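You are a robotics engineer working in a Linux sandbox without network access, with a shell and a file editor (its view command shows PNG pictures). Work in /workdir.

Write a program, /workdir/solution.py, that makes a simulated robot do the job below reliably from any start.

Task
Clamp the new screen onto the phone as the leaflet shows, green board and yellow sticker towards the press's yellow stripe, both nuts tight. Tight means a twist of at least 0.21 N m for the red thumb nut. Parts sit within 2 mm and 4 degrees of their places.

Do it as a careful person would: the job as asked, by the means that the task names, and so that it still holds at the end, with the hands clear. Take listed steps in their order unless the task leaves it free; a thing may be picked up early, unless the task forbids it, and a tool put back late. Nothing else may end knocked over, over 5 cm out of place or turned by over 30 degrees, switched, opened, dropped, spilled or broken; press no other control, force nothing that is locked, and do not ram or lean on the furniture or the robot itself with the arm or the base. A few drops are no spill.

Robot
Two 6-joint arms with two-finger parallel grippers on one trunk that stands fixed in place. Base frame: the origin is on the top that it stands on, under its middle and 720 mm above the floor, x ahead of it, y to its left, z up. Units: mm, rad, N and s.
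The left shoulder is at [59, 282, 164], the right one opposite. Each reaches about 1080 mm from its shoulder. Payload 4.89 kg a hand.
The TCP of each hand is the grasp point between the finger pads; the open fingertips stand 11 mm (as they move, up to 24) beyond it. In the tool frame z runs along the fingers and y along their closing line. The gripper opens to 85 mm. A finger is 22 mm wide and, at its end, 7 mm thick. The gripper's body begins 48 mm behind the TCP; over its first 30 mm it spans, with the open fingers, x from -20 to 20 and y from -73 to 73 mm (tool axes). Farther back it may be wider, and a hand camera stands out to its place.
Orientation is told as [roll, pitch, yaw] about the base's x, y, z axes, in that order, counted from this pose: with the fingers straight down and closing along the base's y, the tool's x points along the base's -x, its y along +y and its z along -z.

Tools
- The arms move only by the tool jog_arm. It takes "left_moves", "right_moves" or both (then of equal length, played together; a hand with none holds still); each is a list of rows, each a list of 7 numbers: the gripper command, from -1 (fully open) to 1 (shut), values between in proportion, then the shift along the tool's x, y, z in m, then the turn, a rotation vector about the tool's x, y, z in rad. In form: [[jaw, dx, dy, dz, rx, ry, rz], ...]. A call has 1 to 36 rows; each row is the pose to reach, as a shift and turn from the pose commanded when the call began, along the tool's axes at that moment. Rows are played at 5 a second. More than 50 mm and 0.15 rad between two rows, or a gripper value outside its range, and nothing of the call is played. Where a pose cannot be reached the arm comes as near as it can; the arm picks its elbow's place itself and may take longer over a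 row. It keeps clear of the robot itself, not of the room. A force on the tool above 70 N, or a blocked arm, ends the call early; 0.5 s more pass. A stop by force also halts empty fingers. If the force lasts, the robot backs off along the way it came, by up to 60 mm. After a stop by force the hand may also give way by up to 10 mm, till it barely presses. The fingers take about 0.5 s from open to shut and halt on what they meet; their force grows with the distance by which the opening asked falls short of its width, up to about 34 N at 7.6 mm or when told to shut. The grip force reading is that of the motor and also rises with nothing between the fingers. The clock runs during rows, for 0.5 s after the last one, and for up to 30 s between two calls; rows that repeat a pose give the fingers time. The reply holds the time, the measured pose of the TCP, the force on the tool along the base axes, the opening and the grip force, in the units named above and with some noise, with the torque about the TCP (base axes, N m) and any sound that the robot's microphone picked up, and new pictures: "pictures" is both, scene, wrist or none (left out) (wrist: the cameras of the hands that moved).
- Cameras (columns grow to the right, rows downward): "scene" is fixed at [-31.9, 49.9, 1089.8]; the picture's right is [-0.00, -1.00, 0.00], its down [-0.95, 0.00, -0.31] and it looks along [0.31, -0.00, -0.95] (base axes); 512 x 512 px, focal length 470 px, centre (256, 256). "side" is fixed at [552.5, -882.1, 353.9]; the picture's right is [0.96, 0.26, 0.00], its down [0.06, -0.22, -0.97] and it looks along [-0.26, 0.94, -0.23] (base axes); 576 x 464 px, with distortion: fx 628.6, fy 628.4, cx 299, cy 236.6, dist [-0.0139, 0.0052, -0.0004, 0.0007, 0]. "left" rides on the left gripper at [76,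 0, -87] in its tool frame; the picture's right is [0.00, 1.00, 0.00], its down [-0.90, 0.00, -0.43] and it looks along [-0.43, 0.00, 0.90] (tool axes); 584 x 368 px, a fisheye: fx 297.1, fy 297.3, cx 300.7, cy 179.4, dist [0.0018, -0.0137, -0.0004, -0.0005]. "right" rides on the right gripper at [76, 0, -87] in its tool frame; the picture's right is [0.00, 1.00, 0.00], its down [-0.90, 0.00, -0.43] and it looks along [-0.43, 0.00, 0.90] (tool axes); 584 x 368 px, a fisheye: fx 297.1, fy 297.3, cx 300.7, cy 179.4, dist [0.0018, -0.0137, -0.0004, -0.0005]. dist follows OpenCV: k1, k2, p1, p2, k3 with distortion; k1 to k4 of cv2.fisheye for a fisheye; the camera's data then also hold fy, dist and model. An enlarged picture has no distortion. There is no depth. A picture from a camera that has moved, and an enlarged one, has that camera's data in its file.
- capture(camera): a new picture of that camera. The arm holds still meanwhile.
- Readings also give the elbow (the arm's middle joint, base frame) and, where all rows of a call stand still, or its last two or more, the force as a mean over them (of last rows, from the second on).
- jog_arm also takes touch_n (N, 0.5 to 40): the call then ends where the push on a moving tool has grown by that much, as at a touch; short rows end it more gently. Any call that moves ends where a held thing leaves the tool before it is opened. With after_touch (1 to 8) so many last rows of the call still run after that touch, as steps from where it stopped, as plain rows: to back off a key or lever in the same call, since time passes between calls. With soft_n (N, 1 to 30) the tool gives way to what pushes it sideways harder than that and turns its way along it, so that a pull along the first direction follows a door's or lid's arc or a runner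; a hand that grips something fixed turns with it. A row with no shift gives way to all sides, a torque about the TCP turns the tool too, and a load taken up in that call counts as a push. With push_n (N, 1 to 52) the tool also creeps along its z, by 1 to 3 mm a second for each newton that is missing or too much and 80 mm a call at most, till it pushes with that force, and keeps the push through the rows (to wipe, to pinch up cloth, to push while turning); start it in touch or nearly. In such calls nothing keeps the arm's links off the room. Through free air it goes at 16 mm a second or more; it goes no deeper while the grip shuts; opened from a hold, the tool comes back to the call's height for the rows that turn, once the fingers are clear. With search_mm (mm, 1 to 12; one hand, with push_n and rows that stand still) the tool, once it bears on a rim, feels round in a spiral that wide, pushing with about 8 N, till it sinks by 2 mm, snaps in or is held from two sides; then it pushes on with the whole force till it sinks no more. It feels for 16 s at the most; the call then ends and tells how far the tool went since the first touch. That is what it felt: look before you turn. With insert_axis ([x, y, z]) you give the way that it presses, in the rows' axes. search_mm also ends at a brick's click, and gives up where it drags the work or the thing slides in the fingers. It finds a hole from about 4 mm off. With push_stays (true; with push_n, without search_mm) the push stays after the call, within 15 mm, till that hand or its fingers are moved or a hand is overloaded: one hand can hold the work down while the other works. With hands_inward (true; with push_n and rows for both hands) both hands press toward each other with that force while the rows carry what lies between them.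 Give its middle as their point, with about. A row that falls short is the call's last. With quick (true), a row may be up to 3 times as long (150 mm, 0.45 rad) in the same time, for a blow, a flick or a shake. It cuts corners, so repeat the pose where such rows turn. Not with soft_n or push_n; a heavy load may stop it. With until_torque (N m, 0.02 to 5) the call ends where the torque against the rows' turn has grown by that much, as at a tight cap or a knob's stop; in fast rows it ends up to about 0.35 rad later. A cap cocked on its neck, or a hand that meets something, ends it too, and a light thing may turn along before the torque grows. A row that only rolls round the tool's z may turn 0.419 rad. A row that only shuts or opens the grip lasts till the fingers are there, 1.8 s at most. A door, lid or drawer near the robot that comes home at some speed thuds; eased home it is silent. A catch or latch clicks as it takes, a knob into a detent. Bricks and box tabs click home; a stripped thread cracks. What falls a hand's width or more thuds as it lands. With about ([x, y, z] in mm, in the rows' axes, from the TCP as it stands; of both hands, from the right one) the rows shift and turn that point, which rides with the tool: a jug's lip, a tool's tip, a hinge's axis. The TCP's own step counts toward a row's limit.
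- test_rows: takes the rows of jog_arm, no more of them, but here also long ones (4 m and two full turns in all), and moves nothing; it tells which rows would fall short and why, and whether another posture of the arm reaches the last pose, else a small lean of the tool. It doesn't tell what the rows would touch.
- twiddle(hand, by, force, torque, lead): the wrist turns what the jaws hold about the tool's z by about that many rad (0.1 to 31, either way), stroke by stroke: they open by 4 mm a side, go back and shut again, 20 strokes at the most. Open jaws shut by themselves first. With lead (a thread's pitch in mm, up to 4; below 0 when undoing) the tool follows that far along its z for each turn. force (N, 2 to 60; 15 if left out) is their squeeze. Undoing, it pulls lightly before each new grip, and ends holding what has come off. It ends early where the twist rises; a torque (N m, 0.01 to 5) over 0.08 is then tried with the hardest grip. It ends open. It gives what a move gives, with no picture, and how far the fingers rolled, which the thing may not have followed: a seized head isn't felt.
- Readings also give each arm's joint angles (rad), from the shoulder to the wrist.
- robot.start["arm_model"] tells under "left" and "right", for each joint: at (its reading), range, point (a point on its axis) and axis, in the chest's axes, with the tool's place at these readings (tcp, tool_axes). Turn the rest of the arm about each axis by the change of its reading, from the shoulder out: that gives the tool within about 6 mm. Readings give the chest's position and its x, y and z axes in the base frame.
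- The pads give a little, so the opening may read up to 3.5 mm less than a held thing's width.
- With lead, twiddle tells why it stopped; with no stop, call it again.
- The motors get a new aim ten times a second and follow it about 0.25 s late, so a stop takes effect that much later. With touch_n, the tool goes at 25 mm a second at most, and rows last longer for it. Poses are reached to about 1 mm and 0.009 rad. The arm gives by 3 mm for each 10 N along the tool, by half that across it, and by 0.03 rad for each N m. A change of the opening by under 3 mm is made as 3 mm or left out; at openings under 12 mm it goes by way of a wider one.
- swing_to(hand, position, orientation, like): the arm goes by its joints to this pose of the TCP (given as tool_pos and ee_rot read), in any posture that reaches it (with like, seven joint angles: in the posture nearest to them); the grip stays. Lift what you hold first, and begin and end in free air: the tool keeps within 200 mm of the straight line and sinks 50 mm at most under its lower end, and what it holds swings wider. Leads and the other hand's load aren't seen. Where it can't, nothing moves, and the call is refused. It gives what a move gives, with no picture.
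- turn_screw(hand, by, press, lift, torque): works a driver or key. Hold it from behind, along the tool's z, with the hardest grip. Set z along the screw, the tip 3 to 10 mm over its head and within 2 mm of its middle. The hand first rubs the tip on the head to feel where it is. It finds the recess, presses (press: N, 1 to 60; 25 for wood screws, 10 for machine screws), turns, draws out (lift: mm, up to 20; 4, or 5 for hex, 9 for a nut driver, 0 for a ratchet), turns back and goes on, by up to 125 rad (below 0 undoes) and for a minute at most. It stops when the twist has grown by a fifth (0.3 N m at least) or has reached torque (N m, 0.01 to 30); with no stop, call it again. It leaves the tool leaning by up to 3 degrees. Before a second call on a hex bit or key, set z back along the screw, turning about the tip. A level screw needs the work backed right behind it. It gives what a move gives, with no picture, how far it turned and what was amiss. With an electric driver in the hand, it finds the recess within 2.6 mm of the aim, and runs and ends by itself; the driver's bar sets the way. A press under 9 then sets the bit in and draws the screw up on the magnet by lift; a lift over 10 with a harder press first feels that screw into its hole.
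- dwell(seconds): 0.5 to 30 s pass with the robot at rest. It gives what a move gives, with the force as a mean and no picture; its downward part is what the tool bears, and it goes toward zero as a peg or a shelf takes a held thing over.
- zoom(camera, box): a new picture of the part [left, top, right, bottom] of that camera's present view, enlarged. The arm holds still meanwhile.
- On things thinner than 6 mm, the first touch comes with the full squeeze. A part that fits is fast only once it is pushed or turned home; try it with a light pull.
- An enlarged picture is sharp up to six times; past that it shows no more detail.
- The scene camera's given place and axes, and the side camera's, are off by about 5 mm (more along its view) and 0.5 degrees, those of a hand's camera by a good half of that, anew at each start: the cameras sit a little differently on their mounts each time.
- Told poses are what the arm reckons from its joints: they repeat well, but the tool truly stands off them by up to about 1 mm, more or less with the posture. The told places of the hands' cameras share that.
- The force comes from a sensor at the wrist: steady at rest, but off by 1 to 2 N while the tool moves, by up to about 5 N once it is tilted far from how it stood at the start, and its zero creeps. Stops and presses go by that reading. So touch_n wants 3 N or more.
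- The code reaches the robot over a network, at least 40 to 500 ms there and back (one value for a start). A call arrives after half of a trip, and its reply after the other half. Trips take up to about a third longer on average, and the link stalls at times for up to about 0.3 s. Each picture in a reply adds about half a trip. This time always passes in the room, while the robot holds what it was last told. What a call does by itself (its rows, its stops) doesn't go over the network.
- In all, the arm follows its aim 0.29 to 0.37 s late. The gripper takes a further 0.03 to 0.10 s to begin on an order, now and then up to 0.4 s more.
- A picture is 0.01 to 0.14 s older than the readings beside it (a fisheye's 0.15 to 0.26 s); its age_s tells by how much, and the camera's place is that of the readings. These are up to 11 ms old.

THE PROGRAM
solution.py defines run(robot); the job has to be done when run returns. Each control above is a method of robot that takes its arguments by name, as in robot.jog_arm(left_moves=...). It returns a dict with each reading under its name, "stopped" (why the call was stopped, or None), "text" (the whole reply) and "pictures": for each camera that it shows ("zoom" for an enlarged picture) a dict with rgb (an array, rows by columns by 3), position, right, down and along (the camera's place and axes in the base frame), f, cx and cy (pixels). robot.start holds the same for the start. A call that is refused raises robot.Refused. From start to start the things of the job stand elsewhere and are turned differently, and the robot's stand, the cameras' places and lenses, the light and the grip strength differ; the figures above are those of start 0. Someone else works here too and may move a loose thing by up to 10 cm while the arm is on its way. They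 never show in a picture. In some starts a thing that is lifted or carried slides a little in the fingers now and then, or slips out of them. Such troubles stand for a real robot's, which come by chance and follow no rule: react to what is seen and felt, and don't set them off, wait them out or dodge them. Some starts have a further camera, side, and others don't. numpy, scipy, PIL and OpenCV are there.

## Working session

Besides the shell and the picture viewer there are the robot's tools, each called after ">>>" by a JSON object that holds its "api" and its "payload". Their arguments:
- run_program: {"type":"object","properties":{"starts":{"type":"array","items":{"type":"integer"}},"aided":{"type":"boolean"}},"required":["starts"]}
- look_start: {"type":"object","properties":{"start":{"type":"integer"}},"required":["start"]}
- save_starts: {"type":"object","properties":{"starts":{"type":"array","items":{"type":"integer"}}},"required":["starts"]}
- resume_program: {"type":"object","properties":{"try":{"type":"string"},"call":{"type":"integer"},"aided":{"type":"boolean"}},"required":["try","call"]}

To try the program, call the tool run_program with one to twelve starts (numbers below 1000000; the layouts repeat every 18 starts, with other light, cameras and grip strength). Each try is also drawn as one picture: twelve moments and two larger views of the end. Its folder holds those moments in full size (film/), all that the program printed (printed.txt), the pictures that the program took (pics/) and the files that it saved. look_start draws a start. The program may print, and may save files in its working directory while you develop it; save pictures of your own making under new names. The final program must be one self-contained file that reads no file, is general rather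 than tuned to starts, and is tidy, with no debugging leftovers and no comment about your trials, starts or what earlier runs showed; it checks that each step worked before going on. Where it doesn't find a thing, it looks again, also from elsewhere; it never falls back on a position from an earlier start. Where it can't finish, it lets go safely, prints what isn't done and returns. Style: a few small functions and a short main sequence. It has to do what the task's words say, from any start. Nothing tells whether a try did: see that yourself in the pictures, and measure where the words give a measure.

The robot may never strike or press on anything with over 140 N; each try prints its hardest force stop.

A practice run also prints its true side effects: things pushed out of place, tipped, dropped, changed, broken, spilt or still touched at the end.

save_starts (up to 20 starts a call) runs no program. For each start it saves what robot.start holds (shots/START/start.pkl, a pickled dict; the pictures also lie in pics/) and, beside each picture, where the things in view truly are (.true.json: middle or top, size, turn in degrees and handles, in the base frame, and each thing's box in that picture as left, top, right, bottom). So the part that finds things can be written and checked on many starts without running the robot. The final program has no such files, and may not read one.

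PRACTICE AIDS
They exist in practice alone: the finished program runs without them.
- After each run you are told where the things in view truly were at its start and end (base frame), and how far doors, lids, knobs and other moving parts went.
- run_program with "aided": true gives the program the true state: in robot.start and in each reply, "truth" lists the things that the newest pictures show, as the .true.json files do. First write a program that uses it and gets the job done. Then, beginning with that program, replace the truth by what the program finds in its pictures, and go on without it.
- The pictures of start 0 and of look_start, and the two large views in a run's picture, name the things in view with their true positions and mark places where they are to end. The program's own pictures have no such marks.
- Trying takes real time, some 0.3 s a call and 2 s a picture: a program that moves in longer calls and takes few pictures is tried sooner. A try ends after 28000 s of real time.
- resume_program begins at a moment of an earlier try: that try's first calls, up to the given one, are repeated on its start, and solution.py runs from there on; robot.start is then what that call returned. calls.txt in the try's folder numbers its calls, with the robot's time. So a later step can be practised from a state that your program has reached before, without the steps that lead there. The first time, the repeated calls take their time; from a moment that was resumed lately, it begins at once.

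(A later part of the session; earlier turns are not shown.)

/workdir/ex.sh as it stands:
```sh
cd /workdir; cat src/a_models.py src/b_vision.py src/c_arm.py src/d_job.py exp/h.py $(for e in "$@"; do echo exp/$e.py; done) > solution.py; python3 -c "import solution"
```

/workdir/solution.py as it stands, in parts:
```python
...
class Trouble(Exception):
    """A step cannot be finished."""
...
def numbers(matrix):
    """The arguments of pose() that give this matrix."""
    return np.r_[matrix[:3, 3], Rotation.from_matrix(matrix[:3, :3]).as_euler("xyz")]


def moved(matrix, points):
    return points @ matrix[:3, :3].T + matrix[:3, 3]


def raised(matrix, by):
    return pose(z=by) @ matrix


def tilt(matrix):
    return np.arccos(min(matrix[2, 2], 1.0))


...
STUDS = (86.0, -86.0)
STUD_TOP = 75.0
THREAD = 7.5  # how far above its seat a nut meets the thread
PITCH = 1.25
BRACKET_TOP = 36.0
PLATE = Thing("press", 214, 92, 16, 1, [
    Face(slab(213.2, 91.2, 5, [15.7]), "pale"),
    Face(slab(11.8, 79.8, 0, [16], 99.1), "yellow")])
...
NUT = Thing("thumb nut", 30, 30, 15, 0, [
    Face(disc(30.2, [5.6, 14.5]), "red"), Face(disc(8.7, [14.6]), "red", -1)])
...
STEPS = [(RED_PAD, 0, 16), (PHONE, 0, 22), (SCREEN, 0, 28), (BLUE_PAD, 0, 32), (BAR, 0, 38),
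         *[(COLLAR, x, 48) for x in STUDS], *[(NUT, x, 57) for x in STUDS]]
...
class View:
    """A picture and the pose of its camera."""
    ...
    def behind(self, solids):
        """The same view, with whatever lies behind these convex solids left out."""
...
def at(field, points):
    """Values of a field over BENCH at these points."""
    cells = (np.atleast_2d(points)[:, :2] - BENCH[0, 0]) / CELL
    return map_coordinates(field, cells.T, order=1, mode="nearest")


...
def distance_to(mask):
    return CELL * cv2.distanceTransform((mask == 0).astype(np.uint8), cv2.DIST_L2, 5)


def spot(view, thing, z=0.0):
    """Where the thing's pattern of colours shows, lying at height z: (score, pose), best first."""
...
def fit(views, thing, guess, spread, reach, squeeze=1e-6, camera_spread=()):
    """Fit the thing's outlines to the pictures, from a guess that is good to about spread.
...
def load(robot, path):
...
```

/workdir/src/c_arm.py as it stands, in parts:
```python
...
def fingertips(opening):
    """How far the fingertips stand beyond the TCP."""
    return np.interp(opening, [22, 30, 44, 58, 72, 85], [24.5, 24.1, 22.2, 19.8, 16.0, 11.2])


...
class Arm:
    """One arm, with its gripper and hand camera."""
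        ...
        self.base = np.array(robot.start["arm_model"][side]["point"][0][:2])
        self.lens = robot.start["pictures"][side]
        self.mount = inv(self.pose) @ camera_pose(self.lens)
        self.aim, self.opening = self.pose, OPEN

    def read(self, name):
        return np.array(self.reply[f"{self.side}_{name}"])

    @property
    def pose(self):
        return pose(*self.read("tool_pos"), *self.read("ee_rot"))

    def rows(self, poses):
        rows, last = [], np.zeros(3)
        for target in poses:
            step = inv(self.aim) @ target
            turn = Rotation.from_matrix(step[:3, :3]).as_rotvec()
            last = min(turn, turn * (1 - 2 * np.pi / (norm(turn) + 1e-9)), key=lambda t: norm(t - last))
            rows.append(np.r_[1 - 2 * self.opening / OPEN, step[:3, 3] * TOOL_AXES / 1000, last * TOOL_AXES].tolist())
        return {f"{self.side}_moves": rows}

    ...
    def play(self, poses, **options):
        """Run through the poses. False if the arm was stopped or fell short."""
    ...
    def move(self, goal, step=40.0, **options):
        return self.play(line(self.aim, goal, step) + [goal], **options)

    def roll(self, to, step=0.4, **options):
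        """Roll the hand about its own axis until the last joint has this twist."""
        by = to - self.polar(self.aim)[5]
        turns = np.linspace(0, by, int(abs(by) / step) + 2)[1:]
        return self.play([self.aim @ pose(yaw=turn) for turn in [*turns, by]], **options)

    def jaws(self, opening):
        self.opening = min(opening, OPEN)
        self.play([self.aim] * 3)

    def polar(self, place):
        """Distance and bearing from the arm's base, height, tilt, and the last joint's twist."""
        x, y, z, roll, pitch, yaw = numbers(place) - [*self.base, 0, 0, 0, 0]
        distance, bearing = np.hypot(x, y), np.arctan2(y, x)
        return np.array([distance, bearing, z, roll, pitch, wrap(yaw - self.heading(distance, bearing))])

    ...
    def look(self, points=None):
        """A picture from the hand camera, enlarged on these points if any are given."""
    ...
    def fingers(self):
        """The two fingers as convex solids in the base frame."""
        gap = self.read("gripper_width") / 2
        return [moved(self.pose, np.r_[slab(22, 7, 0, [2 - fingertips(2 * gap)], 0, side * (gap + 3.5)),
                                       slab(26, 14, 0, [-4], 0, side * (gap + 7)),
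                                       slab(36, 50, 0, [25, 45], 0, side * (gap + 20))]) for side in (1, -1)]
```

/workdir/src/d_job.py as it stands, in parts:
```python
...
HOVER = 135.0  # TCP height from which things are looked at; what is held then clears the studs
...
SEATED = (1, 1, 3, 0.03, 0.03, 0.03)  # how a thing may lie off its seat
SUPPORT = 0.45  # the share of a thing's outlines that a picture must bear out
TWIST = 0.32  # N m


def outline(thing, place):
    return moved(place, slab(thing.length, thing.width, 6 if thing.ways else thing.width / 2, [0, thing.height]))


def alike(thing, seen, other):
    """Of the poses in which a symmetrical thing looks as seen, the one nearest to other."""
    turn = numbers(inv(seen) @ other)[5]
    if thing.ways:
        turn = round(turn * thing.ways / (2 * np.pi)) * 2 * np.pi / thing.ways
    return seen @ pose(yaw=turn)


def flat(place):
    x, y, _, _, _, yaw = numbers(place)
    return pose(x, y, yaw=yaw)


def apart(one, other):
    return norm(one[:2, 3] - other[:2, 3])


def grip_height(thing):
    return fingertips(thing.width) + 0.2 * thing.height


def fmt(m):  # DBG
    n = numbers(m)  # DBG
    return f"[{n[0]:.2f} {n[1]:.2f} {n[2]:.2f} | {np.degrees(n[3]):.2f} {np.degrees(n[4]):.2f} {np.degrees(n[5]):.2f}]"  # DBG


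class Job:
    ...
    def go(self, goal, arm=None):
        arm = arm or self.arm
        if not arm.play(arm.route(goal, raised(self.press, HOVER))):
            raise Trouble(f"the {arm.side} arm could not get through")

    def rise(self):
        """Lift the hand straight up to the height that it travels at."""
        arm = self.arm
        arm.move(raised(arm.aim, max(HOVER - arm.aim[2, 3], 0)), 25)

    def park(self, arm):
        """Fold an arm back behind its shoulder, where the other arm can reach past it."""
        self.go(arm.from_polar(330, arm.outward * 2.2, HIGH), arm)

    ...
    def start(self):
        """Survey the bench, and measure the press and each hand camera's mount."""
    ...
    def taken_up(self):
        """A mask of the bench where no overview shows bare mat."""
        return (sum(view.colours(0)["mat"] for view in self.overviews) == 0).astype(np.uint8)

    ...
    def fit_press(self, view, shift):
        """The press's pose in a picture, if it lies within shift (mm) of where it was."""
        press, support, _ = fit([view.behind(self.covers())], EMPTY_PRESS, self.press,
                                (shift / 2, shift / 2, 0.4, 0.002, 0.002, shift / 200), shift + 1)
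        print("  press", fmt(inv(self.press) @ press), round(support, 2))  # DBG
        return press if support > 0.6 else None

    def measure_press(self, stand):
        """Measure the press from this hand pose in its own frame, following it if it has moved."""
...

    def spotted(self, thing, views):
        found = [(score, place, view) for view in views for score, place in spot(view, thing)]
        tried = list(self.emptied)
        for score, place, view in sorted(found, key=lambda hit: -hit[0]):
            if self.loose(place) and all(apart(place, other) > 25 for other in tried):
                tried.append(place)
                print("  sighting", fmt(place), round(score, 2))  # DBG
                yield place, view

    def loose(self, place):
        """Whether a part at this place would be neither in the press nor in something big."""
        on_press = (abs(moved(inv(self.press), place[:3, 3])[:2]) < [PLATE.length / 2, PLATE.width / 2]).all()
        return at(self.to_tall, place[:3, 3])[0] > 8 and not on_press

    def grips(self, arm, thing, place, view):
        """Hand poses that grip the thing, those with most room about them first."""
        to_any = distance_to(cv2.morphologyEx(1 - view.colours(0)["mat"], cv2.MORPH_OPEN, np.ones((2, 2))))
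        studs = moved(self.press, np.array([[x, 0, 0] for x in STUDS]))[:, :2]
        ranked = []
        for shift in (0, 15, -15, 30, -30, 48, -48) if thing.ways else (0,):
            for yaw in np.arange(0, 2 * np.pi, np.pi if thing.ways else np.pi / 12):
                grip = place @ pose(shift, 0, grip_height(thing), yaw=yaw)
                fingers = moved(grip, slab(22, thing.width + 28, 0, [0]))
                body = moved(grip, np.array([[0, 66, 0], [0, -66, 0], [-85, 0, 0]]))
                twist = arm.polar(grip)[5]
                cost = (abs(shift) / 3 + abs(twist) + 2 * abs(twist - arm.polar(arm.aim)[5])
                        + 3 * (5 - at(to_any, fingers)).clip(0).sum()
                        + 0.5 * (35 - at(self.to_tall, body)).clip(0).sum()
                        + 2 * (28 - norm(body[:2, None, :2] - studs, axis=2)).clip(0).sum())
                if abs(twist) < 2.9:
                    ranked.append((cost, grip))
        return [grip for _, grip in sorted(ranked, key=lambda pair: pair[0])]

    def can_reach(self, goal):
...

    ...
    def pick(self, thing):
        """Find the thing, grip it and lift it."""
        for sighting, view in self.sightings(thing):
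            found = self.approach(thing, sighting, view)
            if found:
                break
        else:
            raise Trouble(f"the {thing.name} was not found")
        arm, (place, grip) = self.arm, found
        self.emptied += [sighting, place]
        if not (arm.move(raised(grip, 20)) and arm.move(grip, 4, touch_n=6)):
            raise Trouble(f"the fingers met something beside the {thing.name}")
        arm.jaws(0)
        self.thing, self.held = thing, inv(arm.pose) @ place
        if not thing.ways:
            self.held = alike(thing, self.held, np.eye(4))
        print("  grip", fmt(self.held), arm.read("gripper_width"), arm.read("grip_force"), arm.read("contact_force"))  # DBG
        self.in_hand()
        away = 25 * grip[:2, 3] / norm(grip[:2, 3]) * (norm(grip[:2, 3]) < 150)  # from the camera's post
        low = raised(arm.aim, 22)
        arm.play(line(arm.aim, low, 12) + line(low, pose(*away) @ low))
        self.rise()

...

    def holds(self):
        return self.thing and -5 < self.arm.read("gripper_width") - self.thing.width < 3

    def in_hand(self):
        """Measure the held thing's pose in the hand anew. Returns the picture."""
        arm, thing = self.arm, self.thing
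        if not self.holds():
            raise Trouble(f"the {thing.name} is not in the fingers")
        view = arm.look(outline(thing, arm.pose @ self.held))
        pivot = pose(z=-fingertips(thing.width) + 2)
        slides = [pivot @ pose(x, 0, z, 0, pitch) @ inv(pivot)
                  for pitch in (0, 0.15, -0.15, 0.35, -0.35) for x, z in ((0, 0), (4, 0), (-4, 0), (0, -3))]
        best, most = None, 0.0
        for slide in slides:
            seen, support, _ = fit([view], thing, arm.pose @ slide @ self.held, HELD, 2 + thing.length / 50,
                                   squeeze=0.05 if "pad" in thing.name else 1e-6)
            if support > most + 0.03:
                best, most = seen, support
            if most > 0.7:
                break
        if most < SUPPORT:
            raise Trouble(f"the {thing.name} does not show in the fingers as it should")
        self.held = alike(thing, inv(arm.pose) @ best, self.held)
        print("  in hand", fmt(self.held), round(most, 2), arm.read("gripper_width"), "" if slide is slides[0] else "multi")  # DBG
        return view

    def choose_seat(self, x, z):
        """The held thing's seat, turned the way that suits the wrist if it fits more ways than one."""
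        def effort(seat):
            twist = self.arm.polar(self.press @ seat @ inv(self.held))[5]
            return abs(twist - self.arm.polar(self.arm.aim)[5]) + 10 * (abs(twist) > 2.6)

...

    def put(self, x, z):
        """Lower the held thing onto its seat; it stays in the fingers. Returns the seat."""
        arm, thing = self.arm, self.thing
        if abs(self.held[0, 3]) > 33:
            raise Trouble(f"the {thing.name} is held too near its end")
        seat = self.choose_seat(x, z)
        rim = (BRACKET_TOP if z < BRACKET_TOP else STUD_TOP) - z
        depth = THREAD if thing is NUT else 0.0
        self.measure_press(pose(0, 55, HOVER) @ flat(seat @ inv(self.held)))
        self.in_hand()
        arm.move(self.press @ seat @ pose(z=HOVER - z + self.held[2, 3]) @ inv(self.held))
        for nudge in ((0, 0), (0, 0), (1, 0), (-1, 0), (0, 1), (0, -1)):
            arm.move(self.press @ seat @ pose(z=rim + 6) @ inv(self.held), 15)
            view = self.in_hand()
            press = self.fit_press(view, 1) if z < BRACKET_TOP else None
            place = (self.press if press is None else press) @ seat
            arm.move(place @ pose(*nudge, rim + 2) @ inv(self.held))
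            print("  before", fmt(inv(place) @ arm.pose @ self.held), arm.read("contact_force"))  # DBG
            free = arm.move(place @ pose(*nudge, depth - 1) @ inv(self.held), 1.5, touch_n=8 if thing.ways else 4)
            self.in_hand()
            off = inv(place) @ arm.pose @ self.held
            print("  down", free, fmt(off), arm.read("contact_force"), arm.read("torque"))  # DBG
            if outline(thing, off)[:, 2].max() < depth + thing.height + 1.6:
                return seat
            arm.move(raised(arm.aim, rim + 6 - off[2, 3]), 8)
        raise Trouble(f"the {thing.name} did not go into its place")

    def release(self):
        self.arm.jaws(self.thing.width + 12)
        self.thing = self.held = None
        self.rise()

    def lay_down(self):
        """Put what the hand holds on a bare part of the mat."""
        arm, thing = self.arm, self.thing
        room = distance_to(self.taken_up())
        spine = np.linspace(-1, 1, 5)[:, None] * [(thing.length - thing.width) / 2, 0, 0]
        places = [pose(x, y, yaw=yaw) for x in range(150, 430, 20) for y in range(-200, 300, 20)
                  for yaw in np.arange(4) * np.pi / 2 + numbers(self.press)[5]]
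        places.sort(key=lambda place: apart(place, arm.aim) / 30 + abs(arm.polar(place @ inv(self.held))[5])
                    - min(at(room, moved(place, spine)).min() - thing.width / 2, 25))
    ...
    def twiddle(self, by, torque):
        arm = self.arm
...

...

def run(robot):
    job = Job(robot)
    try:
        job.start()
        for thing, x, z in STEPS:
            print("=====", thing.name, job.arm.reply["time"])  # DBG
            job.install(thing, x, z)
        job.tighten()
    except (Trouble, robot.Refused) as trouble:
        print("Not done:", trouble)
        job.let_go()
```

```bash
cd /workdir && cut -c1-200 runs/015_start0/printed.txt; ls runs/015_start0 runs/015_start0/film
```

```text
cal left [271.22 57.88 0.00 | -0.03 -0.06 90.05] 0.75 [-74.95 0.30 85.38 | 154.41 -0.07 90.01]
cal left [272.09 59.85 0.00 | -0.07 -0.05 89.99] 0.81 [-75.52 -1.81 85.43 | 154.49 -0.12 89.98]
cal left [272.16 59.77 0.00 | -0.12 -0.00 90.09] 0.82 [-75.62 -2.15 85.27 | 154.45 -0.20 90.07]
cal left [272.18 59.86 0.00 | -0.13 -0.03 89.97] 0.83 [-75.35 -1.99 85.45 | 154.56 -0.20 89.95]
cal right [271.30 59.85 0.00 | -0.05 -0.10 89.98] 0.87 [-74.50 0.55 81.75 | 154.32 0.15 89.97]
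cal right [271.95 59.90 0.00 | -0.03 -0.06 90.05] 0.85 [-75.08 1.30 81.43 | 154.17 0.19 89.99]
cal right [271.94 60.06 0.00 | -0.02 -0.07 89.83] 0.85 [-75.25 1.62 81.49 | 154.18 0.16 89.76]
cal right [271.94 60.00 -0.00 | -0.06 -0.05 89.86] 0.83 [-75.32 1.67 81.45 | 154.16 0.20 89.79]
===== red pad 128.6
saved 0 at call 39
  sighting [136.00 120.00 0.00 | 0.00 0.00 15.00] 0.91
  hover left [('[135.76 119.20 0.36 | 0.01 0.30 15.14]', 1.0), ('[135.76 119.20 0.36 | 0.02 0.30 15.14]', 1.0)]
  low [136.09 119.14 0.26 | -0.00 0.30 15.18] 1.0
  grip [0.33 -0.04 -21.64 | 0.23 0.12 -0.12] 55.6 33.2 [-0.5 -0.5  1.2]
  in hand [0.62 -0.08 -21.45 | 0.01 -0.10 -0.11] 0.91 55.6 
  press [-0.30 -0.36 0.24 | -0.02 0.01 0.08] 0.89
  in hand [0.20 -0.10 -21.23 | -0.09 -0.13 -0.12] 0.94 55.6 
  in hand [0.26 -0.13 -21.29 | -0.12 -0.17 -0.13] 0.94 55.6 
  press [0.03 0.08 0.07 | -0.03 -0.01 0.02] 0.83
  before [-0.47 0.27 21.63 | -0.09 0.13 0.21] [-0.1 -0.5  0. ]
  in hand [0.50 -0.10 -21.59 | -0.16 -0.27 -0.12] 0.95 55.6 
  down False [-0.03 0.05 17.74 | -0.01 0.26 0.05] [-0.3 -0.2  0. ] [ 0.09 -0.03 -0.01]
  in hand [0.23 -0.12 -21.30 | -0.17 -0.17 -0.12] 0.93 55.6 
  press [0.40 0.42 0.07 | -0.03 -0.01 0.05] 0.81
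  before [-0.31 0.14 21.84 | 0.09 -0.05 0.03] [-0.3 -0.5 -0.3]
  in hand [0.69 -0.07 -21.61 | -0.26 -0.16 -0.12] 0.86 55.6 
  down True [0.50 -0.01 -0.08 | -0.00 0.08 0.03] [-0.6  0.   3.9] [0.1  0.03 0.  ]
  press [0.09 0.21 0.04 | -0.00 0.00 -0.02] 0.89
  seated [0.65 0.11 0.22 | 0.04 0.45 0.01] 0.84
===== phone body 207.2
saved 1 at call 77
  sighting [414.00 292.00 0.00 | 0.00 0.00 20.00] 0.58
  hover left [('[414.93 292.64 0.35 | -0.04 0.28 19.57]', 0.9), ('[414.93 292.65 0.35 | -0.00 0.26 19.57]', 0.9)]
  low [415.06 292.86 0.16 | 0.01 0.09 19.72] 1.0
  grip [-0.21 -0.20 -21.34 | -0.05 0.09 -0.17] 58.1 33.8 [-0.4 -0.7  0.5]
  in hand [-0.06 -0.07 -21.30 | -0.09 -0.02 -0.21] 0.99 58.1 
  press [0.24 -0.05 0.19 | -0.02 0.00 0.03] 0.9
  in hand [0.08 -0.11 -21.45 | -0.11 -0.08 -0.19] 0.91 58.1 
  in hand [0.00 -0.09 -21.40 | -0.12 -0.09 -0.18] 0.8 58.1 
  press [-0.03 -0.03 0.18 | -0.02 -0.02 0.00] 0.92
  before [0.31 -0.22 16.22 | -0.04 -0.07 0.05] [ 0.  -0.5 -0.2]
  in hand [0.06 -0.09 -21.45 | -0.13 -0.11 -0.20] 0.91 58.1 
  down True [-0.04 -0.32 -0.33 | -0.06 -0.09 0.03] [-0.1 -0.7  2.4] [0.11 0.   0.01]
  press [0.05 -0.10 0.08 | -0.01 -0.03 0.04] 0.91
  seated [-0.13 -0.40 0.12 | -0.04 -0.08 -0.00] 0.87
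===== screen 263.6
saved 2 at call 104
  sighting [476.00 70.00 0.00 | 0.00 0.00 90.00] 0.91
  hover left [('[473.70 65.91 7.10 | 0.06 -0.50 90.74]', 1.0), ('[473.70 65.91 7.10 | 0.06 -0.51 90.75]', 1.0)]
  low [473.90 66.13 7.49 | 0.02 0.05 90.82] 0.87
  grip [-0.27 0.21 -21.11 | 0.30 0.05 -0.17] 58.1 33.9 [-0.2 -0.4  0.9]
  in hand [-0.54 -0.15 -19.87 | -0.50 -0.06 -0.19] 0.84 58.1 
  press [-0.38 0.37 0.15 | -0.02 0.01 -0.05] 0.9
  in hand [-0.58 -0.09 -19.84 | -0.77 -0.09 -0.23] 0.88 58.1 
  in hand [-0.55 -0.12 -19.81 | -0.84 -0.03 -0.18] 0.67 58.1 multi
  press [0.24 -0.27 0.07 | -0.03 0.01 0.03] 0.92
  before [0.06 0.23 9.92 | -0.12 0.08 -0.12] [ 0.  -0.4  0.4]
  in hand [-1.64 -0.12 -19.49 | -0.90 -0.59 -0.20] 0.61 58.1 multi
  down True [-1.53 -0.43 1.14 | -0.35 -0.48 -0.15] [-0.5 -0.4  4.4] [ 0.11 -0.13  0.03]
  in hand [-0.58 -0.11 -19.75 | -0.92 -0.01 -0.20] 0.66 58.1 multi
  press [0.19 -0.32 0.26 | -0.02 -0.04 0.01] 0.84
  before [0.60 -0.33 9.49 | 0.31 0.14 0.39] [-0.1 -0.4  0.2]
  in hand [-0.63 -0.10 -19.78 | -0.92 -0.09 -0.18] 0.58 58.1 multi
  down True [-0.31 -0.59 0.57 | -0.21 -0.05 0.01] [-1.3  0.   4.7] [ 0.11 -0.07 -0.02]
  press [0.28 -0.31 0.20 | -0.01 -0.03 0.05] 0.91
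  seated [-0.57 -0.35 0.58 | 0.01 -0.09 -0.01] 0.68
===== blue pad 317.3
saved 3 at call 135
  sighting [304.00 -156.00 0.00 | 0.00 0.00 105.00] 0.95
  hover right [('[303.36 -156.64 0.28 | 0.05 0.07 105.31]', 1.0), ('[303.36 -156.64 0.28 | 0.04 0.07 105.31]', 1.0)]
  low [303.05 -156.44 0.27 | 0.07 0.08 105.35] 1.0
  grip [-0.39 0.41 -20.93 | -0.10 -0.03 0.04] 55.6 33.7 [-0.3  0.5  0.5]
  in hand [-0.51 -0.12 -20.77 | -0.13 -0.05 0.02] 0.92 55.6 
  press [-0.55 0.28 -0.12 | 0.01 0.01 -0.13] 0.9
  in hand [-0.58 -0.14 -20.72 | -0.14 -0.05 0.01] 0.91 55.6 
  in hand [-0.50 -0.14 -20.80 | -0.11 -0.08 -0.00] 0.82 55.6 
  press [0.62 -0.22 0.13 | -0.01 -0.00 -0.01] 0.9
  before [-0.21 -0.33 6.46 | -0.09 -0.19 0.07] [ 0.3  0.5 -0.4]
  in hand [0.02 -0.15 -21.08 | -0.12 -0.05 -0.00] 0.78 55.6 
  down True [0.83 -0.39 0.09 | 0.01 0.06 0.07] [ 0.2 -0.4  3.4] [-0.06  0.14 -0.01]
  press [0.37 -0.17 -0.09 | -0.01 -0.02 -0.03] 0.92
  seated [0.87 -0.41 0.43 | 0.01 0.57 0.07] 1.0
===== pressure bar 388.7
saved 4 at call 168
  sighting [380.00 64.00 0.00 | 0.00 0.00 95.00] 0.94
  hover right [('[381.59 63.06 -0.64 | 0.12 -0.52 95.98]', 1.0), ('[381.59 63.06 -0.63 | 0.13 -0.51 95.98]', 1.0)]
  low [381.46 63.55 -0.37 | 0.10 -0.38 96.02] 0.99
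  grip [-0.02 0.06 -23.47 | -0.02 0.31 -0.18] 50.0 33.6 [0.2 0.2 0.1]
  in hand [-0.18 -0.14 -22.96 | -0.04 0.47 -0.19] 0.97 50.0 
  press [-0.13 0.05 0.18 | -0.01 0.03 0.08] 0.96
  in hand [-0.19 -0.12 -22.92 | -0.03 0.53 -0.19] 0.96 50.0 
  in hand [-0.17 -0.14 -22.97 | -0.05 0.50 -0.19] 0.96 50.0 
  before [-0.24 0.28 39.23 | -0.05 -0.01 0.22] [ 0.   0.3 -2.5]
  in hand [-0.01 -0.13 -22.96 | -0.04 0.55 -0.19] 0.83 50.0 
  down True [0.60 -0.21 -0.16 | -0.04 -0.14 0.21] [0.1 0.6 1.5] [-0.01  0.04 -0.01]
  press [0.31 -0.12 -0.03 | -0.01 -0.01 -0.10] 0.95
  seated [0.15 -0.14 -0.40 | 0.17 -0.37 0.33] 0.91
===== collar 423.3
saved 5 at call 194
  sighting [174.00 -42.00 0.00 | 0.00 0.00 0.00] 0.99
  hover right [('[173.12 -42.31 -0.35 | -0.16 -0.02 7.03]', 0.65), ('[172.77 -41.04 -0.18 | 9.36 0.33 13.76]', 0.8)]
  low [172.84 -42.29 -0.30 | 1.80 1.27 5.24] 0.96
  grip [-0.08 -0.53 -26.21 | -0.30 0.03 -0.00] 20.8 33.6 [0.2 0.6 0.8]
  in hand [0.06 -0.14 -25.87 | -0.39 1.49 -0.01] 0.83 20.8 
  press [-0.48 0.02 0.01 | 0.00 -0.01 0.11] 0.97
  in hand [0.07 -0.09 -25.82 | -0.43 1.48 -0.01] 0.75 20.8 
  in hand [0.02 -0.07 -25.74 | -0.50 1.51 -0.01] 0.75 20.8 
  before [0.07 -0.10 29.07 | 0.19 0.07 -0.11] [-0.1  0.7  0.3]
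  in hand [0.81 -0.11 -26.60 | -0.51 -1.26 0.01] 0.69 20.8 multi
  down True [1.30 0.03 -0.77 | 0.29 -2.75 -0.18] [-0.4  0.4  2.7] [-0.05  0.05 -0.01]
  press [0.17 0.08 -0.07 | -0.01 -0.00 -0.01] 0.92
  seated [-0.18 -0.56 0.29 | -0.28 -0.81 0.00] 0.78
===== collar 454.6
saved 6 at call 219
  sighting [386.00 -180.00 0.00 | 0.00 0.00 0.00] 0.98
  hover right [('[387.83 -179.95 -0.11 | -0.19 0.17 -0.94]', 0.69), ('[390.03 -178.94 -0.05 | 18.56 -0.26 -70.10]', 0.87)]
  low [388.13 -179.55 -0.12 | 1.53 -0.77 12.71] 0.96
  grip [0.45 -0.25 -25.95 | -0.05 0.16 -0.00] 21.3 34.5 [-0.5  0.4  0.9]
  in hand [0.01 -0.13 -25.79 | -0.11 1.70 -0.00] 0.65 21.3 multi
  press [0.28 -0.45 -0.05 | 0.00 -0.03 -0.10] 0.96
  in hand [0.38 -0.13 -26.16 | -0.17 0.50 0.00] 0.79 21.3 
  in hand [0.35 -0.14 -26.15 | -0.21 0.64 -0.00] 0.82 21.3 
  before [0.02 -0.26 29.06 | -0.09 -0.05 -0.19] [-0.2  0.4  0.6]
  in hand [0.40 -0.15 -26.25 | -0.23 0.49 0.00] 0.71 21.3 
  down True [0.07 -0.17 -0.44 | -0.11 -0.20 -0.19] [-0.4  0.5  2.1] [-0.06  0.   -0.01]
  press [0.28 0.34 -0.17 | -0.02 -0.04 -0.02] 0.91
  seated [-0.43 0.18 0.16 | 0.15 -0.72 -0.00] 0.8
===== thumb nut 494.4
saved 7 at call 245
  sighting [518.00 -156.00 0.00 | 0.00 0.00 0.00] 0.88
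  hover right [('[520.88 -155.53 -0.27 | 0.10 0.13 2.35]', 0.77), ('[520.92 -155.56 -0.19 | 0.03 -0.00 0.35]', 0.78)]
  low [520.99 -155.58 0.47 | 0.07 -0.13 -0.03] 0.9
  grip [-0.77 -0.17 -27.13 | -0.09 0.09 -0.00] 27.5 33.5 [-0.3  0.3  0.4]
  in hand [-1.28 -0.16 -25.96 | 0.06 0.92 0.00] 0.7 27.5 multi
  press [-0.74 -0.01 0.22 | -0.01 -0.02 0.12] 0.96
  in hand [-0.73 -0.21 -26.45 | 0.13 0.14 -0.00] 0.74 27.5 
  in hand [-0.33 -0.14 -26.81 | 0.23 -0.30 -0.00] 0.64 27.5 multi
  before [0.14 -0.29 20.29 | 0.06 0.21 -0.16] [-0.1  0.4  0.1]
  in hand [-0.41 -0.12 -26.67 | 0.25 -0.64 -0.00] 0.68 27.5 multi
  down False [0.06 0.23 8.13 | 0.08 -0.12 -0.16] [-0.7  0.1  1.1] [-0.03 -0.03 -0.02]
  twiddle 28.274333882308138 0.05 [86.61 0.33 86.90 | 0.29 -0.34 -179.96] 599.4 ['fingers rolled: 18.85', 'strokes: 7']
  press [0.53 0.39 -0.10 | -0.02 0.01 -0.10] 0.92
  seated [-0.15 0.18 3.47 | 0.06 0.57 0.00] 0.92
===== thumb nut 603.4
saved 8 at call 272
  sighting [386.00 -124.00 0.00 | 0.00 0.00 0.00] 0.83
  hover right [('[385.90 -126.71 -0.39 | -0.27 -0.09 6.04]', 0.9), ('[385.90 -126.70 -0.54 | -0.12 -0.09 0.87]', 0.87)]
  low [385.95 -126.68 0.02 | -0.26 -0.02 -0.56] 0.94
  grip [-0.26 0.69 -26.88 | 0.30 0.25 0.00] 28.1 33.5 [-0.1  0.7  0.1]
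  in hand [-0.51 0.02 -26.24 | 0.18 -0.02 0.00] 0.79 28.1 
  press [-0.19 -0.50 -0.21 | 0.02 -0.03 0.00] 0.96
  in hand [-0.44 0.00 -26.31 | 0.05 -0.15 0.00] 0.78 28.1 
  in hand [-0.45 -0.05 -26.29 | -0.08 -0.11 0.00] 0.76 28.1 
  before [-0.30 0.20 20.61 | -0.08 0.07 0.08] [0.1 0.3 0.3]
  in hand [-0.53 -0.13 -25.98 | -0.07 -0.36 0.00] 0.76 27.5 
  down False [-0.37 -0.91 7.92 | 0.33 -0.19 0.19] [-3.3  1.8 -1.2] [-0.02 -0.27 -0.04]
  twiddle 28.274333882308138 0.05 [-86.34 1.45 88.50 | 0.00 -0.40 160.54] 690.4 ['fingers rolled: 12.933', 'strokes: 7']
  press [0.24 1.24 -0.21 | -0.04 -0.01 -0.30] 0.92
  seated [-0.11 0.06 5.14 | 0.18 0.02 0.00] 0.83
saved 9 at call 298
runs/015_start0:
calls.txt
film
film.png
pics
printed.txt
solution.py
state_0.pkl
state_1.pkl
state_2.pkl
state_3.pkl
state_4.pkl
state_5.pkl
state_6.pkl
state_7.pkl
state_8.pkl
state_9.pkl

runs/015_start0/film:
00_0s.png
01_27s.png
02_52s.png
03_76s.png
04_106s.png
05_150s.png
06_191s.png
07_248s.png
08_311s.png
09_391s.png
10_490s.png
11_695s.png
```

```bash
cd /workdir && cp -r src src_old22 && python3 - <<'E'
import re
p='src/d_job.py'; s=open(p).read()

s=s.replace('''TWIST = 0.32  # N m
''','''TWIST = 0.32  # N m that a nut is tightened to
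STROKE = 2.85  # the wrist turns a nut from this twist to its opposite
SNUG = 0.55  # how far above its seat a nut is left until both are on
''')
s=s.replace('''def grip_height(thing):
    return fingertips(thing.width) + 0.2 * thing.height
''','''def grip_height(thing):
    """The TCP's height above a thing's underside; the fingers cover 5 mm of its side at least."""
    return fingertips(thing.width) + min(0.2 * thing.height, thing.height - 5)


def standing_proud(thing, off):
    """How far a thing that lies so much off its seat stands higher than it should."""
    return outline(thing, off)[:, 2].max() - thing.height
''')

a=s.index('    def spotted(self'); b=s.index('    def loose(self')
s=s[:a]+'''    def spotted(self, thing, views):
        found = [(score, place, view) for view in views for score, place in spot(view, thing)]
        tried, least = list(self.emptied), 0.0
        for score, place, view in sorted(found, key=lambda hit: -hit[0]):
            if score > least and self.loose(place) and all(apart(place, other) > 25 for other in tried):
                tried.append(place)
                least = max(least, 0.6 * score)
                print("  sighting", fmt(place), round(score, 2))  # DBG
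                yield place, view

'''+s[b:]

s=s.replace('''        arm.jaws(0)
        self.thing, self.held = thing, inv(arm.pose) @ place
''','''        arm.jaws(0)
        print("  grip", fmt(inv(arm.pose) @ place), arm.read("gripper_width"), arm.read("grip_force"), arm.read("contact_force"))  # DBG
        if not arm.holds(thing.width):
            arm.jaws(thing.width + 14)
            raise Trouble(f"the fingers missed the {thing.name}")
        self.thing, self.held = thing, inv(arm.pose) @ place
''')
s=s.replace('''        print("  grip", fmt(self.held), arm.read("gripper_width"), arm.read("grip_force"), arm.read("contact_force"))  # DBG
''','')
s=s.replace('''    def holds(self):
        return self.thing and -5 < self.arm.read("gripper_width") - self.thing.width < 3

''','')
s=s.replace('''        if not self.holds():
            raise Trouble(f"the {thing.name} is not in the fingers")''','''        if not arm.holds(thing.width):
            raise Trouble(f"the {thing.name} is not in the fingers")''')

a=s.index('    def put(self'); b=s.index('def run(robot)')
s=s[:a]+'''    def put(self, x, z):
        """Lower the held thing onto its seat; it stays in the fingers. Returns the seat."""
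        arm, thing = self.arm, self.thing
        seat = self.choose_seat(x, z)
        rim = (BRACKET_TOP if z < BRACKET_TOP else STUD_TOP) - z
        depth = THREAD if thing is NUT else 0.0
        self.measure_press(pose(0, 55, HOVER) @ flat(seat @ inv(self.held)))
        self.check_hold()
        arm.move(self.press @ seat @ pose(z=HOVER - z + self.held[2, 3]) @ inv(self.held))
        for nudge in ((0, 0), (0, 0), (1, 0), (-1, 0), (0, 1), (0, -1)):
            arm.move(self.press @ seat @ pose(z=rim + 6) @ inv(self.held), 15)
            view = self.check_hold()
            press = self.fit_press(view, 1) if z < BRACKET_TOP else None
            place = (self.press if press is None else press) @ seat
            arm.move(place @ pose(*nudge, rim + 2) @ inv(self.held))
            free = arm.move(place @ pose(*nudge, depth - 1) @ inv(self.held), 1.5, touch_n=8 if thing.ways else 4)
            self.in_hand()
            off = inv(place) @ arm.pose @ self.held
            print("  down", free, fmt(off), arm.read("contact_force"), arm.read("torque"))  # DBG
            if standing_proud(thing, off) < depth + min(rim - 2, 3.5):
                return seat
            arm.move(raised(arm.aim, rim + 6 - off[2, 3]), 8)
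        raise Trouble(f"the {thing.name} did not go into its place")

    def check_hold(self):
        """Measure the hold, which has to leave the hand clear of brackets and studs."""
        view = self.in_hand()
        if abs(self.held[0, 3]) > 33 or tilt(self.held) > 0.2:
            raise Trouble(f"the {self.thing.name} needs a better grip")
        return view

    def release(self):
        self.arm.jaws(self.thing.width + 12)
        self.thing = self.held = None
        self.rise()

    def lay_down(self):
        """Lower what the hand holds onto a bare part of the mat, which also sets it level."""
        arm, thing = self.arm, self.thing
        room = distance_to(self.taken_up())
        spine = np.linspace(-1, 1, 5)[:, None] * [(thing.length - thing.width) / 2, 0, 0]
        hold = inv(flat(self.held))
        places = [pose(x, y, yaw=yaw) for x in range(150, 430, 20) for y in range(-200, 300, 20)
                  for yaw in np.arange(4) * np.pi / 2 + numbers(self.press)[5]]
        places.sort(key=lambda place: apart(place, arm.aim) / 30 + abs(arm.polar(place @ hold)[5])
                    - min(at(room, moved(place, spine)).min() - thing.width / 2, 25))
        for place in places[:20]:
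            goal = raised(place @ hold, fingertips(thing.width))
            if self.can_reach(goal):
                self.go(raised(goal, HOVER - goal[2, 3]))
                arm.move(goal, 5, touch_n=10)
                print("  laid", fmt(arm.pose), arm.read("contact_force"))  # DBG
                if arm.aim[2, 3] < max(goal[2, 3], -self.held[2, 3]) + 5:
                    break
                self.rise()

    def let_go(self):
        """Leave the hand empty and above everything."""
        arm = self.arm
        if self.thing and arm.read("gripper_width") > 2:
            self.rise()
            self.lay_down()
            self.release()
        self.thing = self.held = None
        if arm.opening == 0:
            arm.jaws(NUT.width)
        self.rise()

    def seen_on(self, thing, seat):
        """Look at a thing in the press. Returns how it lies off its seat."""
        arm = self.arm
        stand = pose(z=HOVER) @ flat(inv(self.press) @ arm.aim)
        for shift in ((-15, 0), (0, 25), (0, -25)):
            self.measure_press(stand @ pose(*shift))
            view = arm.look(outline(thing, self.press @ seat)).behind(arm.fingers())
            seen, support = max((fit([view], thing, self.press @ seat @ pose(z=z), SEATED, 2)[:2]
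                                 for z in (0, 3, 6, 9)), key=lambda hit: hit[1])
            off = alike(thing, inv(self.press @ seat) @ seen, np.eye(4))
            print("  seated", fmt(off), round(support, 2))  # DBG
            if support > SUPPORT and norm(off[:2, 3]) < 2.5:
                return off
        raise Trouble(f"the {thing.name} does not show in its place")

    def install(self, thing, x, z):
        """One step of the leaflet, tried again after a mishap."""
        for attempts_left in range(5, -1, -1):
            try:
                self.pick(thing)
                seat = self.put(x, z)
                self.release()
                if standing_proud(thing, self.seen_on(thing, seat)) > 3 + THREAD * (thing is NUT):
                    raise Trouble(f"the {thing.name} stands proud of its place")
                break
            except Trouble as trouble:
                print("  TROUBLE", trouble, self.arm.reply["stopped"])  # DBG
                if not attempts_left:
                    raise
                self.let_go()
                self.overviews = []
        self.placed.append((thing, seat))
        if thing is NUT:
            self.run_down(seat)

    # ---- the nuts

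    def reach_nut(self, seat):
        """Lower the open fingers about a nut on its stud. Returns its height above its seat."""
        self.arm.opening = NUT.width + 12
        self.rise()
        self.go(self.press @ pose(z=HOVER) @ flat(seat) @ pose(-15))
        gap = self.seen_on(NUT, seat)[2, 3]
        if not self.arm.move(self.press @ seat @ pose(z=gap + grip_height(NUT)), 5, touch_n=8):
            raise Trouble("the fingers met something beside a nut")
        return gap

    def centre_on_nut(self, seat, gap):
        """Measure the nut between the open fingers and centre them on it. Returns its height."""
        arm = self.arm
        guess = pose(*arm.aim[:2, 3], seat[2, 3] + gap)
        view = arm.look(outline(NUT, guess)).behind(arm.fingers())
        seen, support = max((fit([view], NUT, guess, (1, 1, 1, 0.003, 0.003, 0.01), reach)[:2] for reach in (2, 4)),
                            key=lambda hit: hit[1])
        print("  nut", fmt(inv(self.press @ seat) @ seen), round(support, 2), round(gap, 2))  # DBG
        if support < SUPPORT:
            return self.reach_nut(seat)
        arm.move(pose(*seen[:3, 3] + [0, 0, grip_height(NUT)], yaw=numbers(arm.aim)[5]))
        return seen[2, 3] - seat[2, 3]

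    def run_down(self, seat):
        """Spin a nut down its stud, stroke by stroke, until it nearly bears."""
        arm, gap = self.arm, self.reach_nut(seat)
        for _ in range(16):
            arm.roll(STROKE)
            gap = self.centre_on_nut(seat, gap)
            if gap < SNUG + 0.15:
                return
            turn = min((gap - SNUG) / PITCH * 2 * np.pi, 2 * STROKE)
            arm.jaws(0)
            free = arm.roll(arm.twist - turn, PITCH, until_torque=0.25)
            print("  stroke", free, round(turn, 2), arm.read("contact_force"), arm.read("torque"))  # DBG
            arm.jaws(NUT.width + 12)
            gap -= turn / (2 * np.pi) * PITCH
        raise Trouble("a nut does not run down its stud")

    def tighten(self):
        """Tighten the nuts by turns, until neither of them gives any more."""
        arm, firm = self.arm, 0
        for _, seat in self.placed[:-3:-1] * 6:
            self.centre_on_nut(seat, self.reach_nut(seat))
            arm.reply = self.robot.twiddle(hand=arm.side, by=2 * np.pi, torque=TWIST, lead=PITCH)
            arm.aim = arm.pose
            print("  twiddle", fmt(inv(self.press) @ arm.pose), arm.reply["time"], arm.reply["text"].split("chest axes")[1].split("\\n")[1:])  # DBG
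            at_torque = "torque" in (arm.reply["stopped"] or "")
            firm = firm + 1 if at_torque and abs(arm.reply["fingers rolled"]) < 1 else 0
            if firm == 2:
                return
        raise Trouble("the nuts did not get tight")


'''+s[b:]
a=s.index('def run(robot)')
s=s[:a]+'''def run(robot):
    job = Job(robot)
    try:
        job.start()
        for thing, x, z in STEPS:
            print("=====", thing.name, job.arm.reply["time"])  # DBG
            job.install(thing, x, z)
        job.tighten()
        print("Done: the screen is clamped and both nuts are tight.")
    except (Trouble, robot.Refused) as trouble:
        left = [f"fit the {thing.name}" for thing, _, _ in STEPS[len(job.placed):]] + ["tighten the nuts"]
        print(f"Stopped: {trouble}. Not done: {', '.join(left)}.")
    job.let_go()
    job.park(job.arm)
'''
open(p,'w').write(s)

p='src/c_arm.py'; s=open(p).read()
a=s.index('    def roll(self'); b=s.index('    def jaws(self')
s=s[:a]+'''    def roll(self, twist, lead=0.0, **options):
        """Roll the hand about its own axis to this twist, following a thread of that lead."""
        by = twist - self.twist
        turns = [*np.linspace(0, by, int(abs(by) / 0.4) + 2)[1:], by]
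        return self.play([self.aim @ pose(z=lead * turn / (2 * np.pi), yaw=turn) for turn in turns], **options)

'''+s[b:]
s=s.replace('''    def polar(self, place):''','''    def holds(self, width):
        return -5 < self.read("gripper_width") - width < 3

    def polar(self, place):''')
s=s.replace('''    def rows(self, poses):''','''    @property
    def twist(self):
        return self.polar(self.aim)[5]

    def rows(self, poses):''')
open(p,'w').write(s)
p='src/d_job.py'; s=open(p).read()
s=s.replace('arm.polar(arm.aim)[5]','arm.twist').replace('self.arm.polar(self.arm.aim)[5]','self.arm.twist')
open(p,'w').write(s)
E
grep -n "twist" src/d_job.py; bash ex.sh
python3 - <<'E'
import json,glob,numpy as np,pickle,sys
sys.path.insert(0,'/workdir')
from solution import *
for s in range(18):
    t=json.load(open(sorted(glob.glob(f'/workdir/shots/{s}/**/*scene*.true.json',recursive=True))[0]))
    t=t if isinstance(t,list) else t.get('things',t)
    e=[e for e in t if e['name']=='screen press']
    if not e: print(s,'no press', [x['name'] for x in t if 'press' in x['name']]); continue
    e=e[0]
    class R: start=pickle.load(open(f'/workdir/shots/{s}/start.pkl','rb'))
    P=pose(*e['centre'][:2],0,yaw=np.radians(e['yaw']+180))
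    out=[]
    for side in ('left','right'):
        a=Arm(R,side)
        out+=[tuple(np.round(a.polar(P@pose(x,0,0,yaw=np.pi*(x<0)))[[0,5]],1).tolist()) for x in STUDS]
    print(s,e['centre'],e['yaw'],out)
E
```

```text
12:STROKE = 2.85  # the wrist turns a nut from this twist to its opposite
218:                twist = arm.polar(grip)[5]
219:                cost = (abs(shift) / 3 + abs(twist) + 2 * abs(twist - arm.twist)
223:                if abs(twist) < 2.9:
327:            twist = self.arm.polar(self.press @ seat @ inv(self.held))[5]
328:            return abs(twist - self.arm.twist) + 10 * (abs(twist) > 2.6)
472:            free = arm.roll(arm.twist - turn, PITCH, until_torque=0.25)
0 no press ['red press pad', 'blue press pad', 'gold pressure bar', 'screen press leaflet']
1 no press ['red press pad', 'blue press pad', 'gold pressure bar', 'screen press leaflet']
2 no press ['red press pad', 'blue press pad', 'gold pressure bar', 'screen press leaflet']
3 no press ['red press pad', 'blue press pad', 'gold pressure bar', 'screen press leaflet']
4 no press ['red press pad', 'blue press pad', 'gold pressure bar', 'screen press leaflet']
5 no press ['red press pad', 'blue press pad', 'gold pressure bar', 'screen press leaflet']
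6 no press ['red press pad', 'blue press pad', 'gold pressure bar', 'screen press leaflet']
7 no press ['red press pad', 'blue press pad', 'gold pressure bar', 'screen press leaflet']
8 no press ['red press pad', 'blue press pad', 'gold pressure bar', 'screen press leaflet']
9 no press ['red press pad', 'blue press pad', 'gold pressure bar', 'screen press leaflet']
10 no press ['red press pad', 'blue press pad', 'gold pressure bar', 'screen press leaflet']
11 no press ['red press pad', 'blue press pad', 'gold pressure bar', 'screen press leaflet']
12 no press ['red press pad', 'blue press pad', 'gold pressure bar', 'screen press leaflet']
13 no press ['red press pad', 'blue press pad', 'gold pressure bar', 'screen press leaflet']
14 no press ['red press pad', 'blue press pad', 'gold pressure bar', 'screen press leaflet']
15 no press ['red press pad', 'blue press pad', 'gold pressure bar', 'screen press leaflet']
16 no press ['red press pad', 'blue press pad', 'gold pressure bar', 'screen press leaflet']
17 no press ['red press pad', 'blue press pad', 'gold pressure bar', 'screen press leaflet']
```

```bash
cd /workdir && ls shots/0 shots/0/pics; python3 - <<'E'
import json,glob,numpy as np,pickle,sys
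sys.path.insert(0,'/workdir')
from solution import *
for s in range(18):
    es=[]
    for f in glob.glob(f'/workdir/shots/{s}/**/*.true.json',recursive=True):
        t=json.load(open(f)); t=t if isinstance(t,list) else t.get('things',t)
        es+=[e for e in t if e['name']=='screen press']
    if not es: print(s,'no press'); continue
    e=es[0]
    class R: start=pickle.load(open(f'/workdir/shots/{s}/start.pkl','rb'))
    P=pose(*e['centre'][:2],0,yaw=np.radians(e['yaw']+180))
    out=[]
    for side in ('left','right'):
        a=Arm(R,side)
        out+=[tuple(np.round(a.polar(P@pose(x,0,0,yaw=np.pi*(x<0)))[[0,5]],1).tolist()) for x in STUDS]
    print(s,e['centre'],e['yaw'],out)
E
```

```text
shots/0:
pics
start.pkl

shots/0/pics:
000_left.json
000_left.png
000_left.true.json
000_right.json
000_right.png
000_right.true.json
000_scene.json
000_scene.png
000_scene.true.json
000_side.json
000_side.png
000_side.true.json
0 no press
1 no press
2 no press
3 no press
4 no press
5 no press
6 no press
7 no press
8 no press
9 no press
10 no press
11 no press
12 no press
13 no press
14 no press
15 no press
16 no press
17 no press
```

```bash
cd /workdir && python3 - <<'E'
import json,glob,numpy as np,pickle,sys
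sys.path.insert(0,'/workdir')
from solution import *
for s in range(18):
    class R: start=pickle.load(open(f'/workdir/shots/{s}/start.pkl','rb'))
    h=spot(View(R.start['pictures']['scene']),PLATE)
    if not h: print(s,'none'); continue
    P=h[0][1]
    out=[]
    for side in ('left','right'):
        a=Arm(R,side)
        out+=[tuple(np.round(a.polar(P@pose(x,0,0,yaw=np.pi*(x<0)))[[0,5]],1).tolist()) for x in STUDS]
    print(s,fmt(P),round(h[0][0],2),out)
E
```

```text
0 [274.00 54.00 0.00 | 0.00 0.00 90.00] 0.67 [(352.4, 2.1), (500.1, -0.7), (599.5, 0.6), (443.1, -2.3)]
1 [222.00 4.00 0.00 | 0.00 0.00 90.00] 0.43 [(367.6, 2.3), (527.5, -0.6), (535.1, 0.6), (374.8, -2.3)]
2 [218.00 12.00 0.00 | 0.00 0.00 90.00] 0.63 [(358.7, 2.3), (518.7, -0.6), (541.6, 0.6), (380.4, -2.3)]
3 [264.00 0.00 0.00 | 0.00 0.00 90.00] 0.72 [(391.4, 2.2), (545.6, -0.6), (545.6, 0.6), (391.4, -2.2)]
4 [228.00 12.00 0.00 | 0.00 0.00 90.00] 0.62 [(363.2, 2.3), (521.8, -0.6), (544.6, 0.6), (384.6, -2.3)]
5 [278.00 52.00 0.00 | 0.00 0.00 90.00] 0.58 [(356.4, 2.1), (503.6, -0.7), (599.1, 0.6), (443.3, -2.3)]
6 [228.00 12.00 0.00 | 0.00 0.00 90.00] 0.67 [(363.2, 2.3), (521.8, -0.6), (544.6, 0.6), (384.6, -2.3)]
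7 [270.00 62.00 0.00 | 0.00 0.00 90.00] 0.62 [(343.6, 2.1), (491.2, -0.7), (605.6, 0.6), (448.2, -2.3)]
8 [270.00 56.00 0.00 | 0.00 0.00 90.00] 0.54 [(348.4, 2.1), (496.6, -0.7), (600.0, 0.6), (442.9, -2.3)]
9 [260.00 76.00 0.00 | 0.00 0.00 90.00] 0.52 [(326.4, 2.0), (474.2, -0.7), (615.4, 0.6), (456.2, -2.4)]
10 [218.00 8.00 0.00 | 0.00 0.00 90.00] 0.7 [(362.3, 2.3), (522.5, -0.6), (537.7, 0.6), (376.7, -2.3)]
11 [272.00 54.00 0.00 | 0.00 0.00 90.00] 0.73 [(351.2, 2.1), (499.2, -0.7), (598.8, 0.6), (442.1, -2.3)]
12 [272.00 60.00 0.00 | 0.00 0.00 90.00] 0.56 [(346.4, 2.1), (493.8, -0.7), (604.4, 0.6), (447.4, -2.3)]
13 [272.00 46.00 0.00 | 0.00 0.00 90.00] 0.53 [(357.6, 2.1), (506.5, -0.7), (591.3, 0.6), (435.1, -2.3)]
14 [218.00 10.00 0.00 | 0.00 0.00 90.00] 0.5 [(360.5, 2.3), (520.6, -0.6), (539.6, 0.6), (378.5, -2.3)]
15 [238.00 14.00 0.00 | 0.00 0.00 90.00] 0.5 [(366.2, 2.2), (523.2, -0.6), (549.6, 0.6), (390.9, -2.3)]
16 [270.00 102.00 0.00 | 0.00 0.00 90.00] 0.59 [(312.9, 1.9), (455.3, -0.8), (643.2, 0.5), (483.9, -2.4)]
17 [272.00 60.00 0.00 | 0.00 0.00 90.00] 0.71 [(346.4, 2.1), (493.8, -0.7), (604.4, 0.6), (447.4, -2.3)]
```

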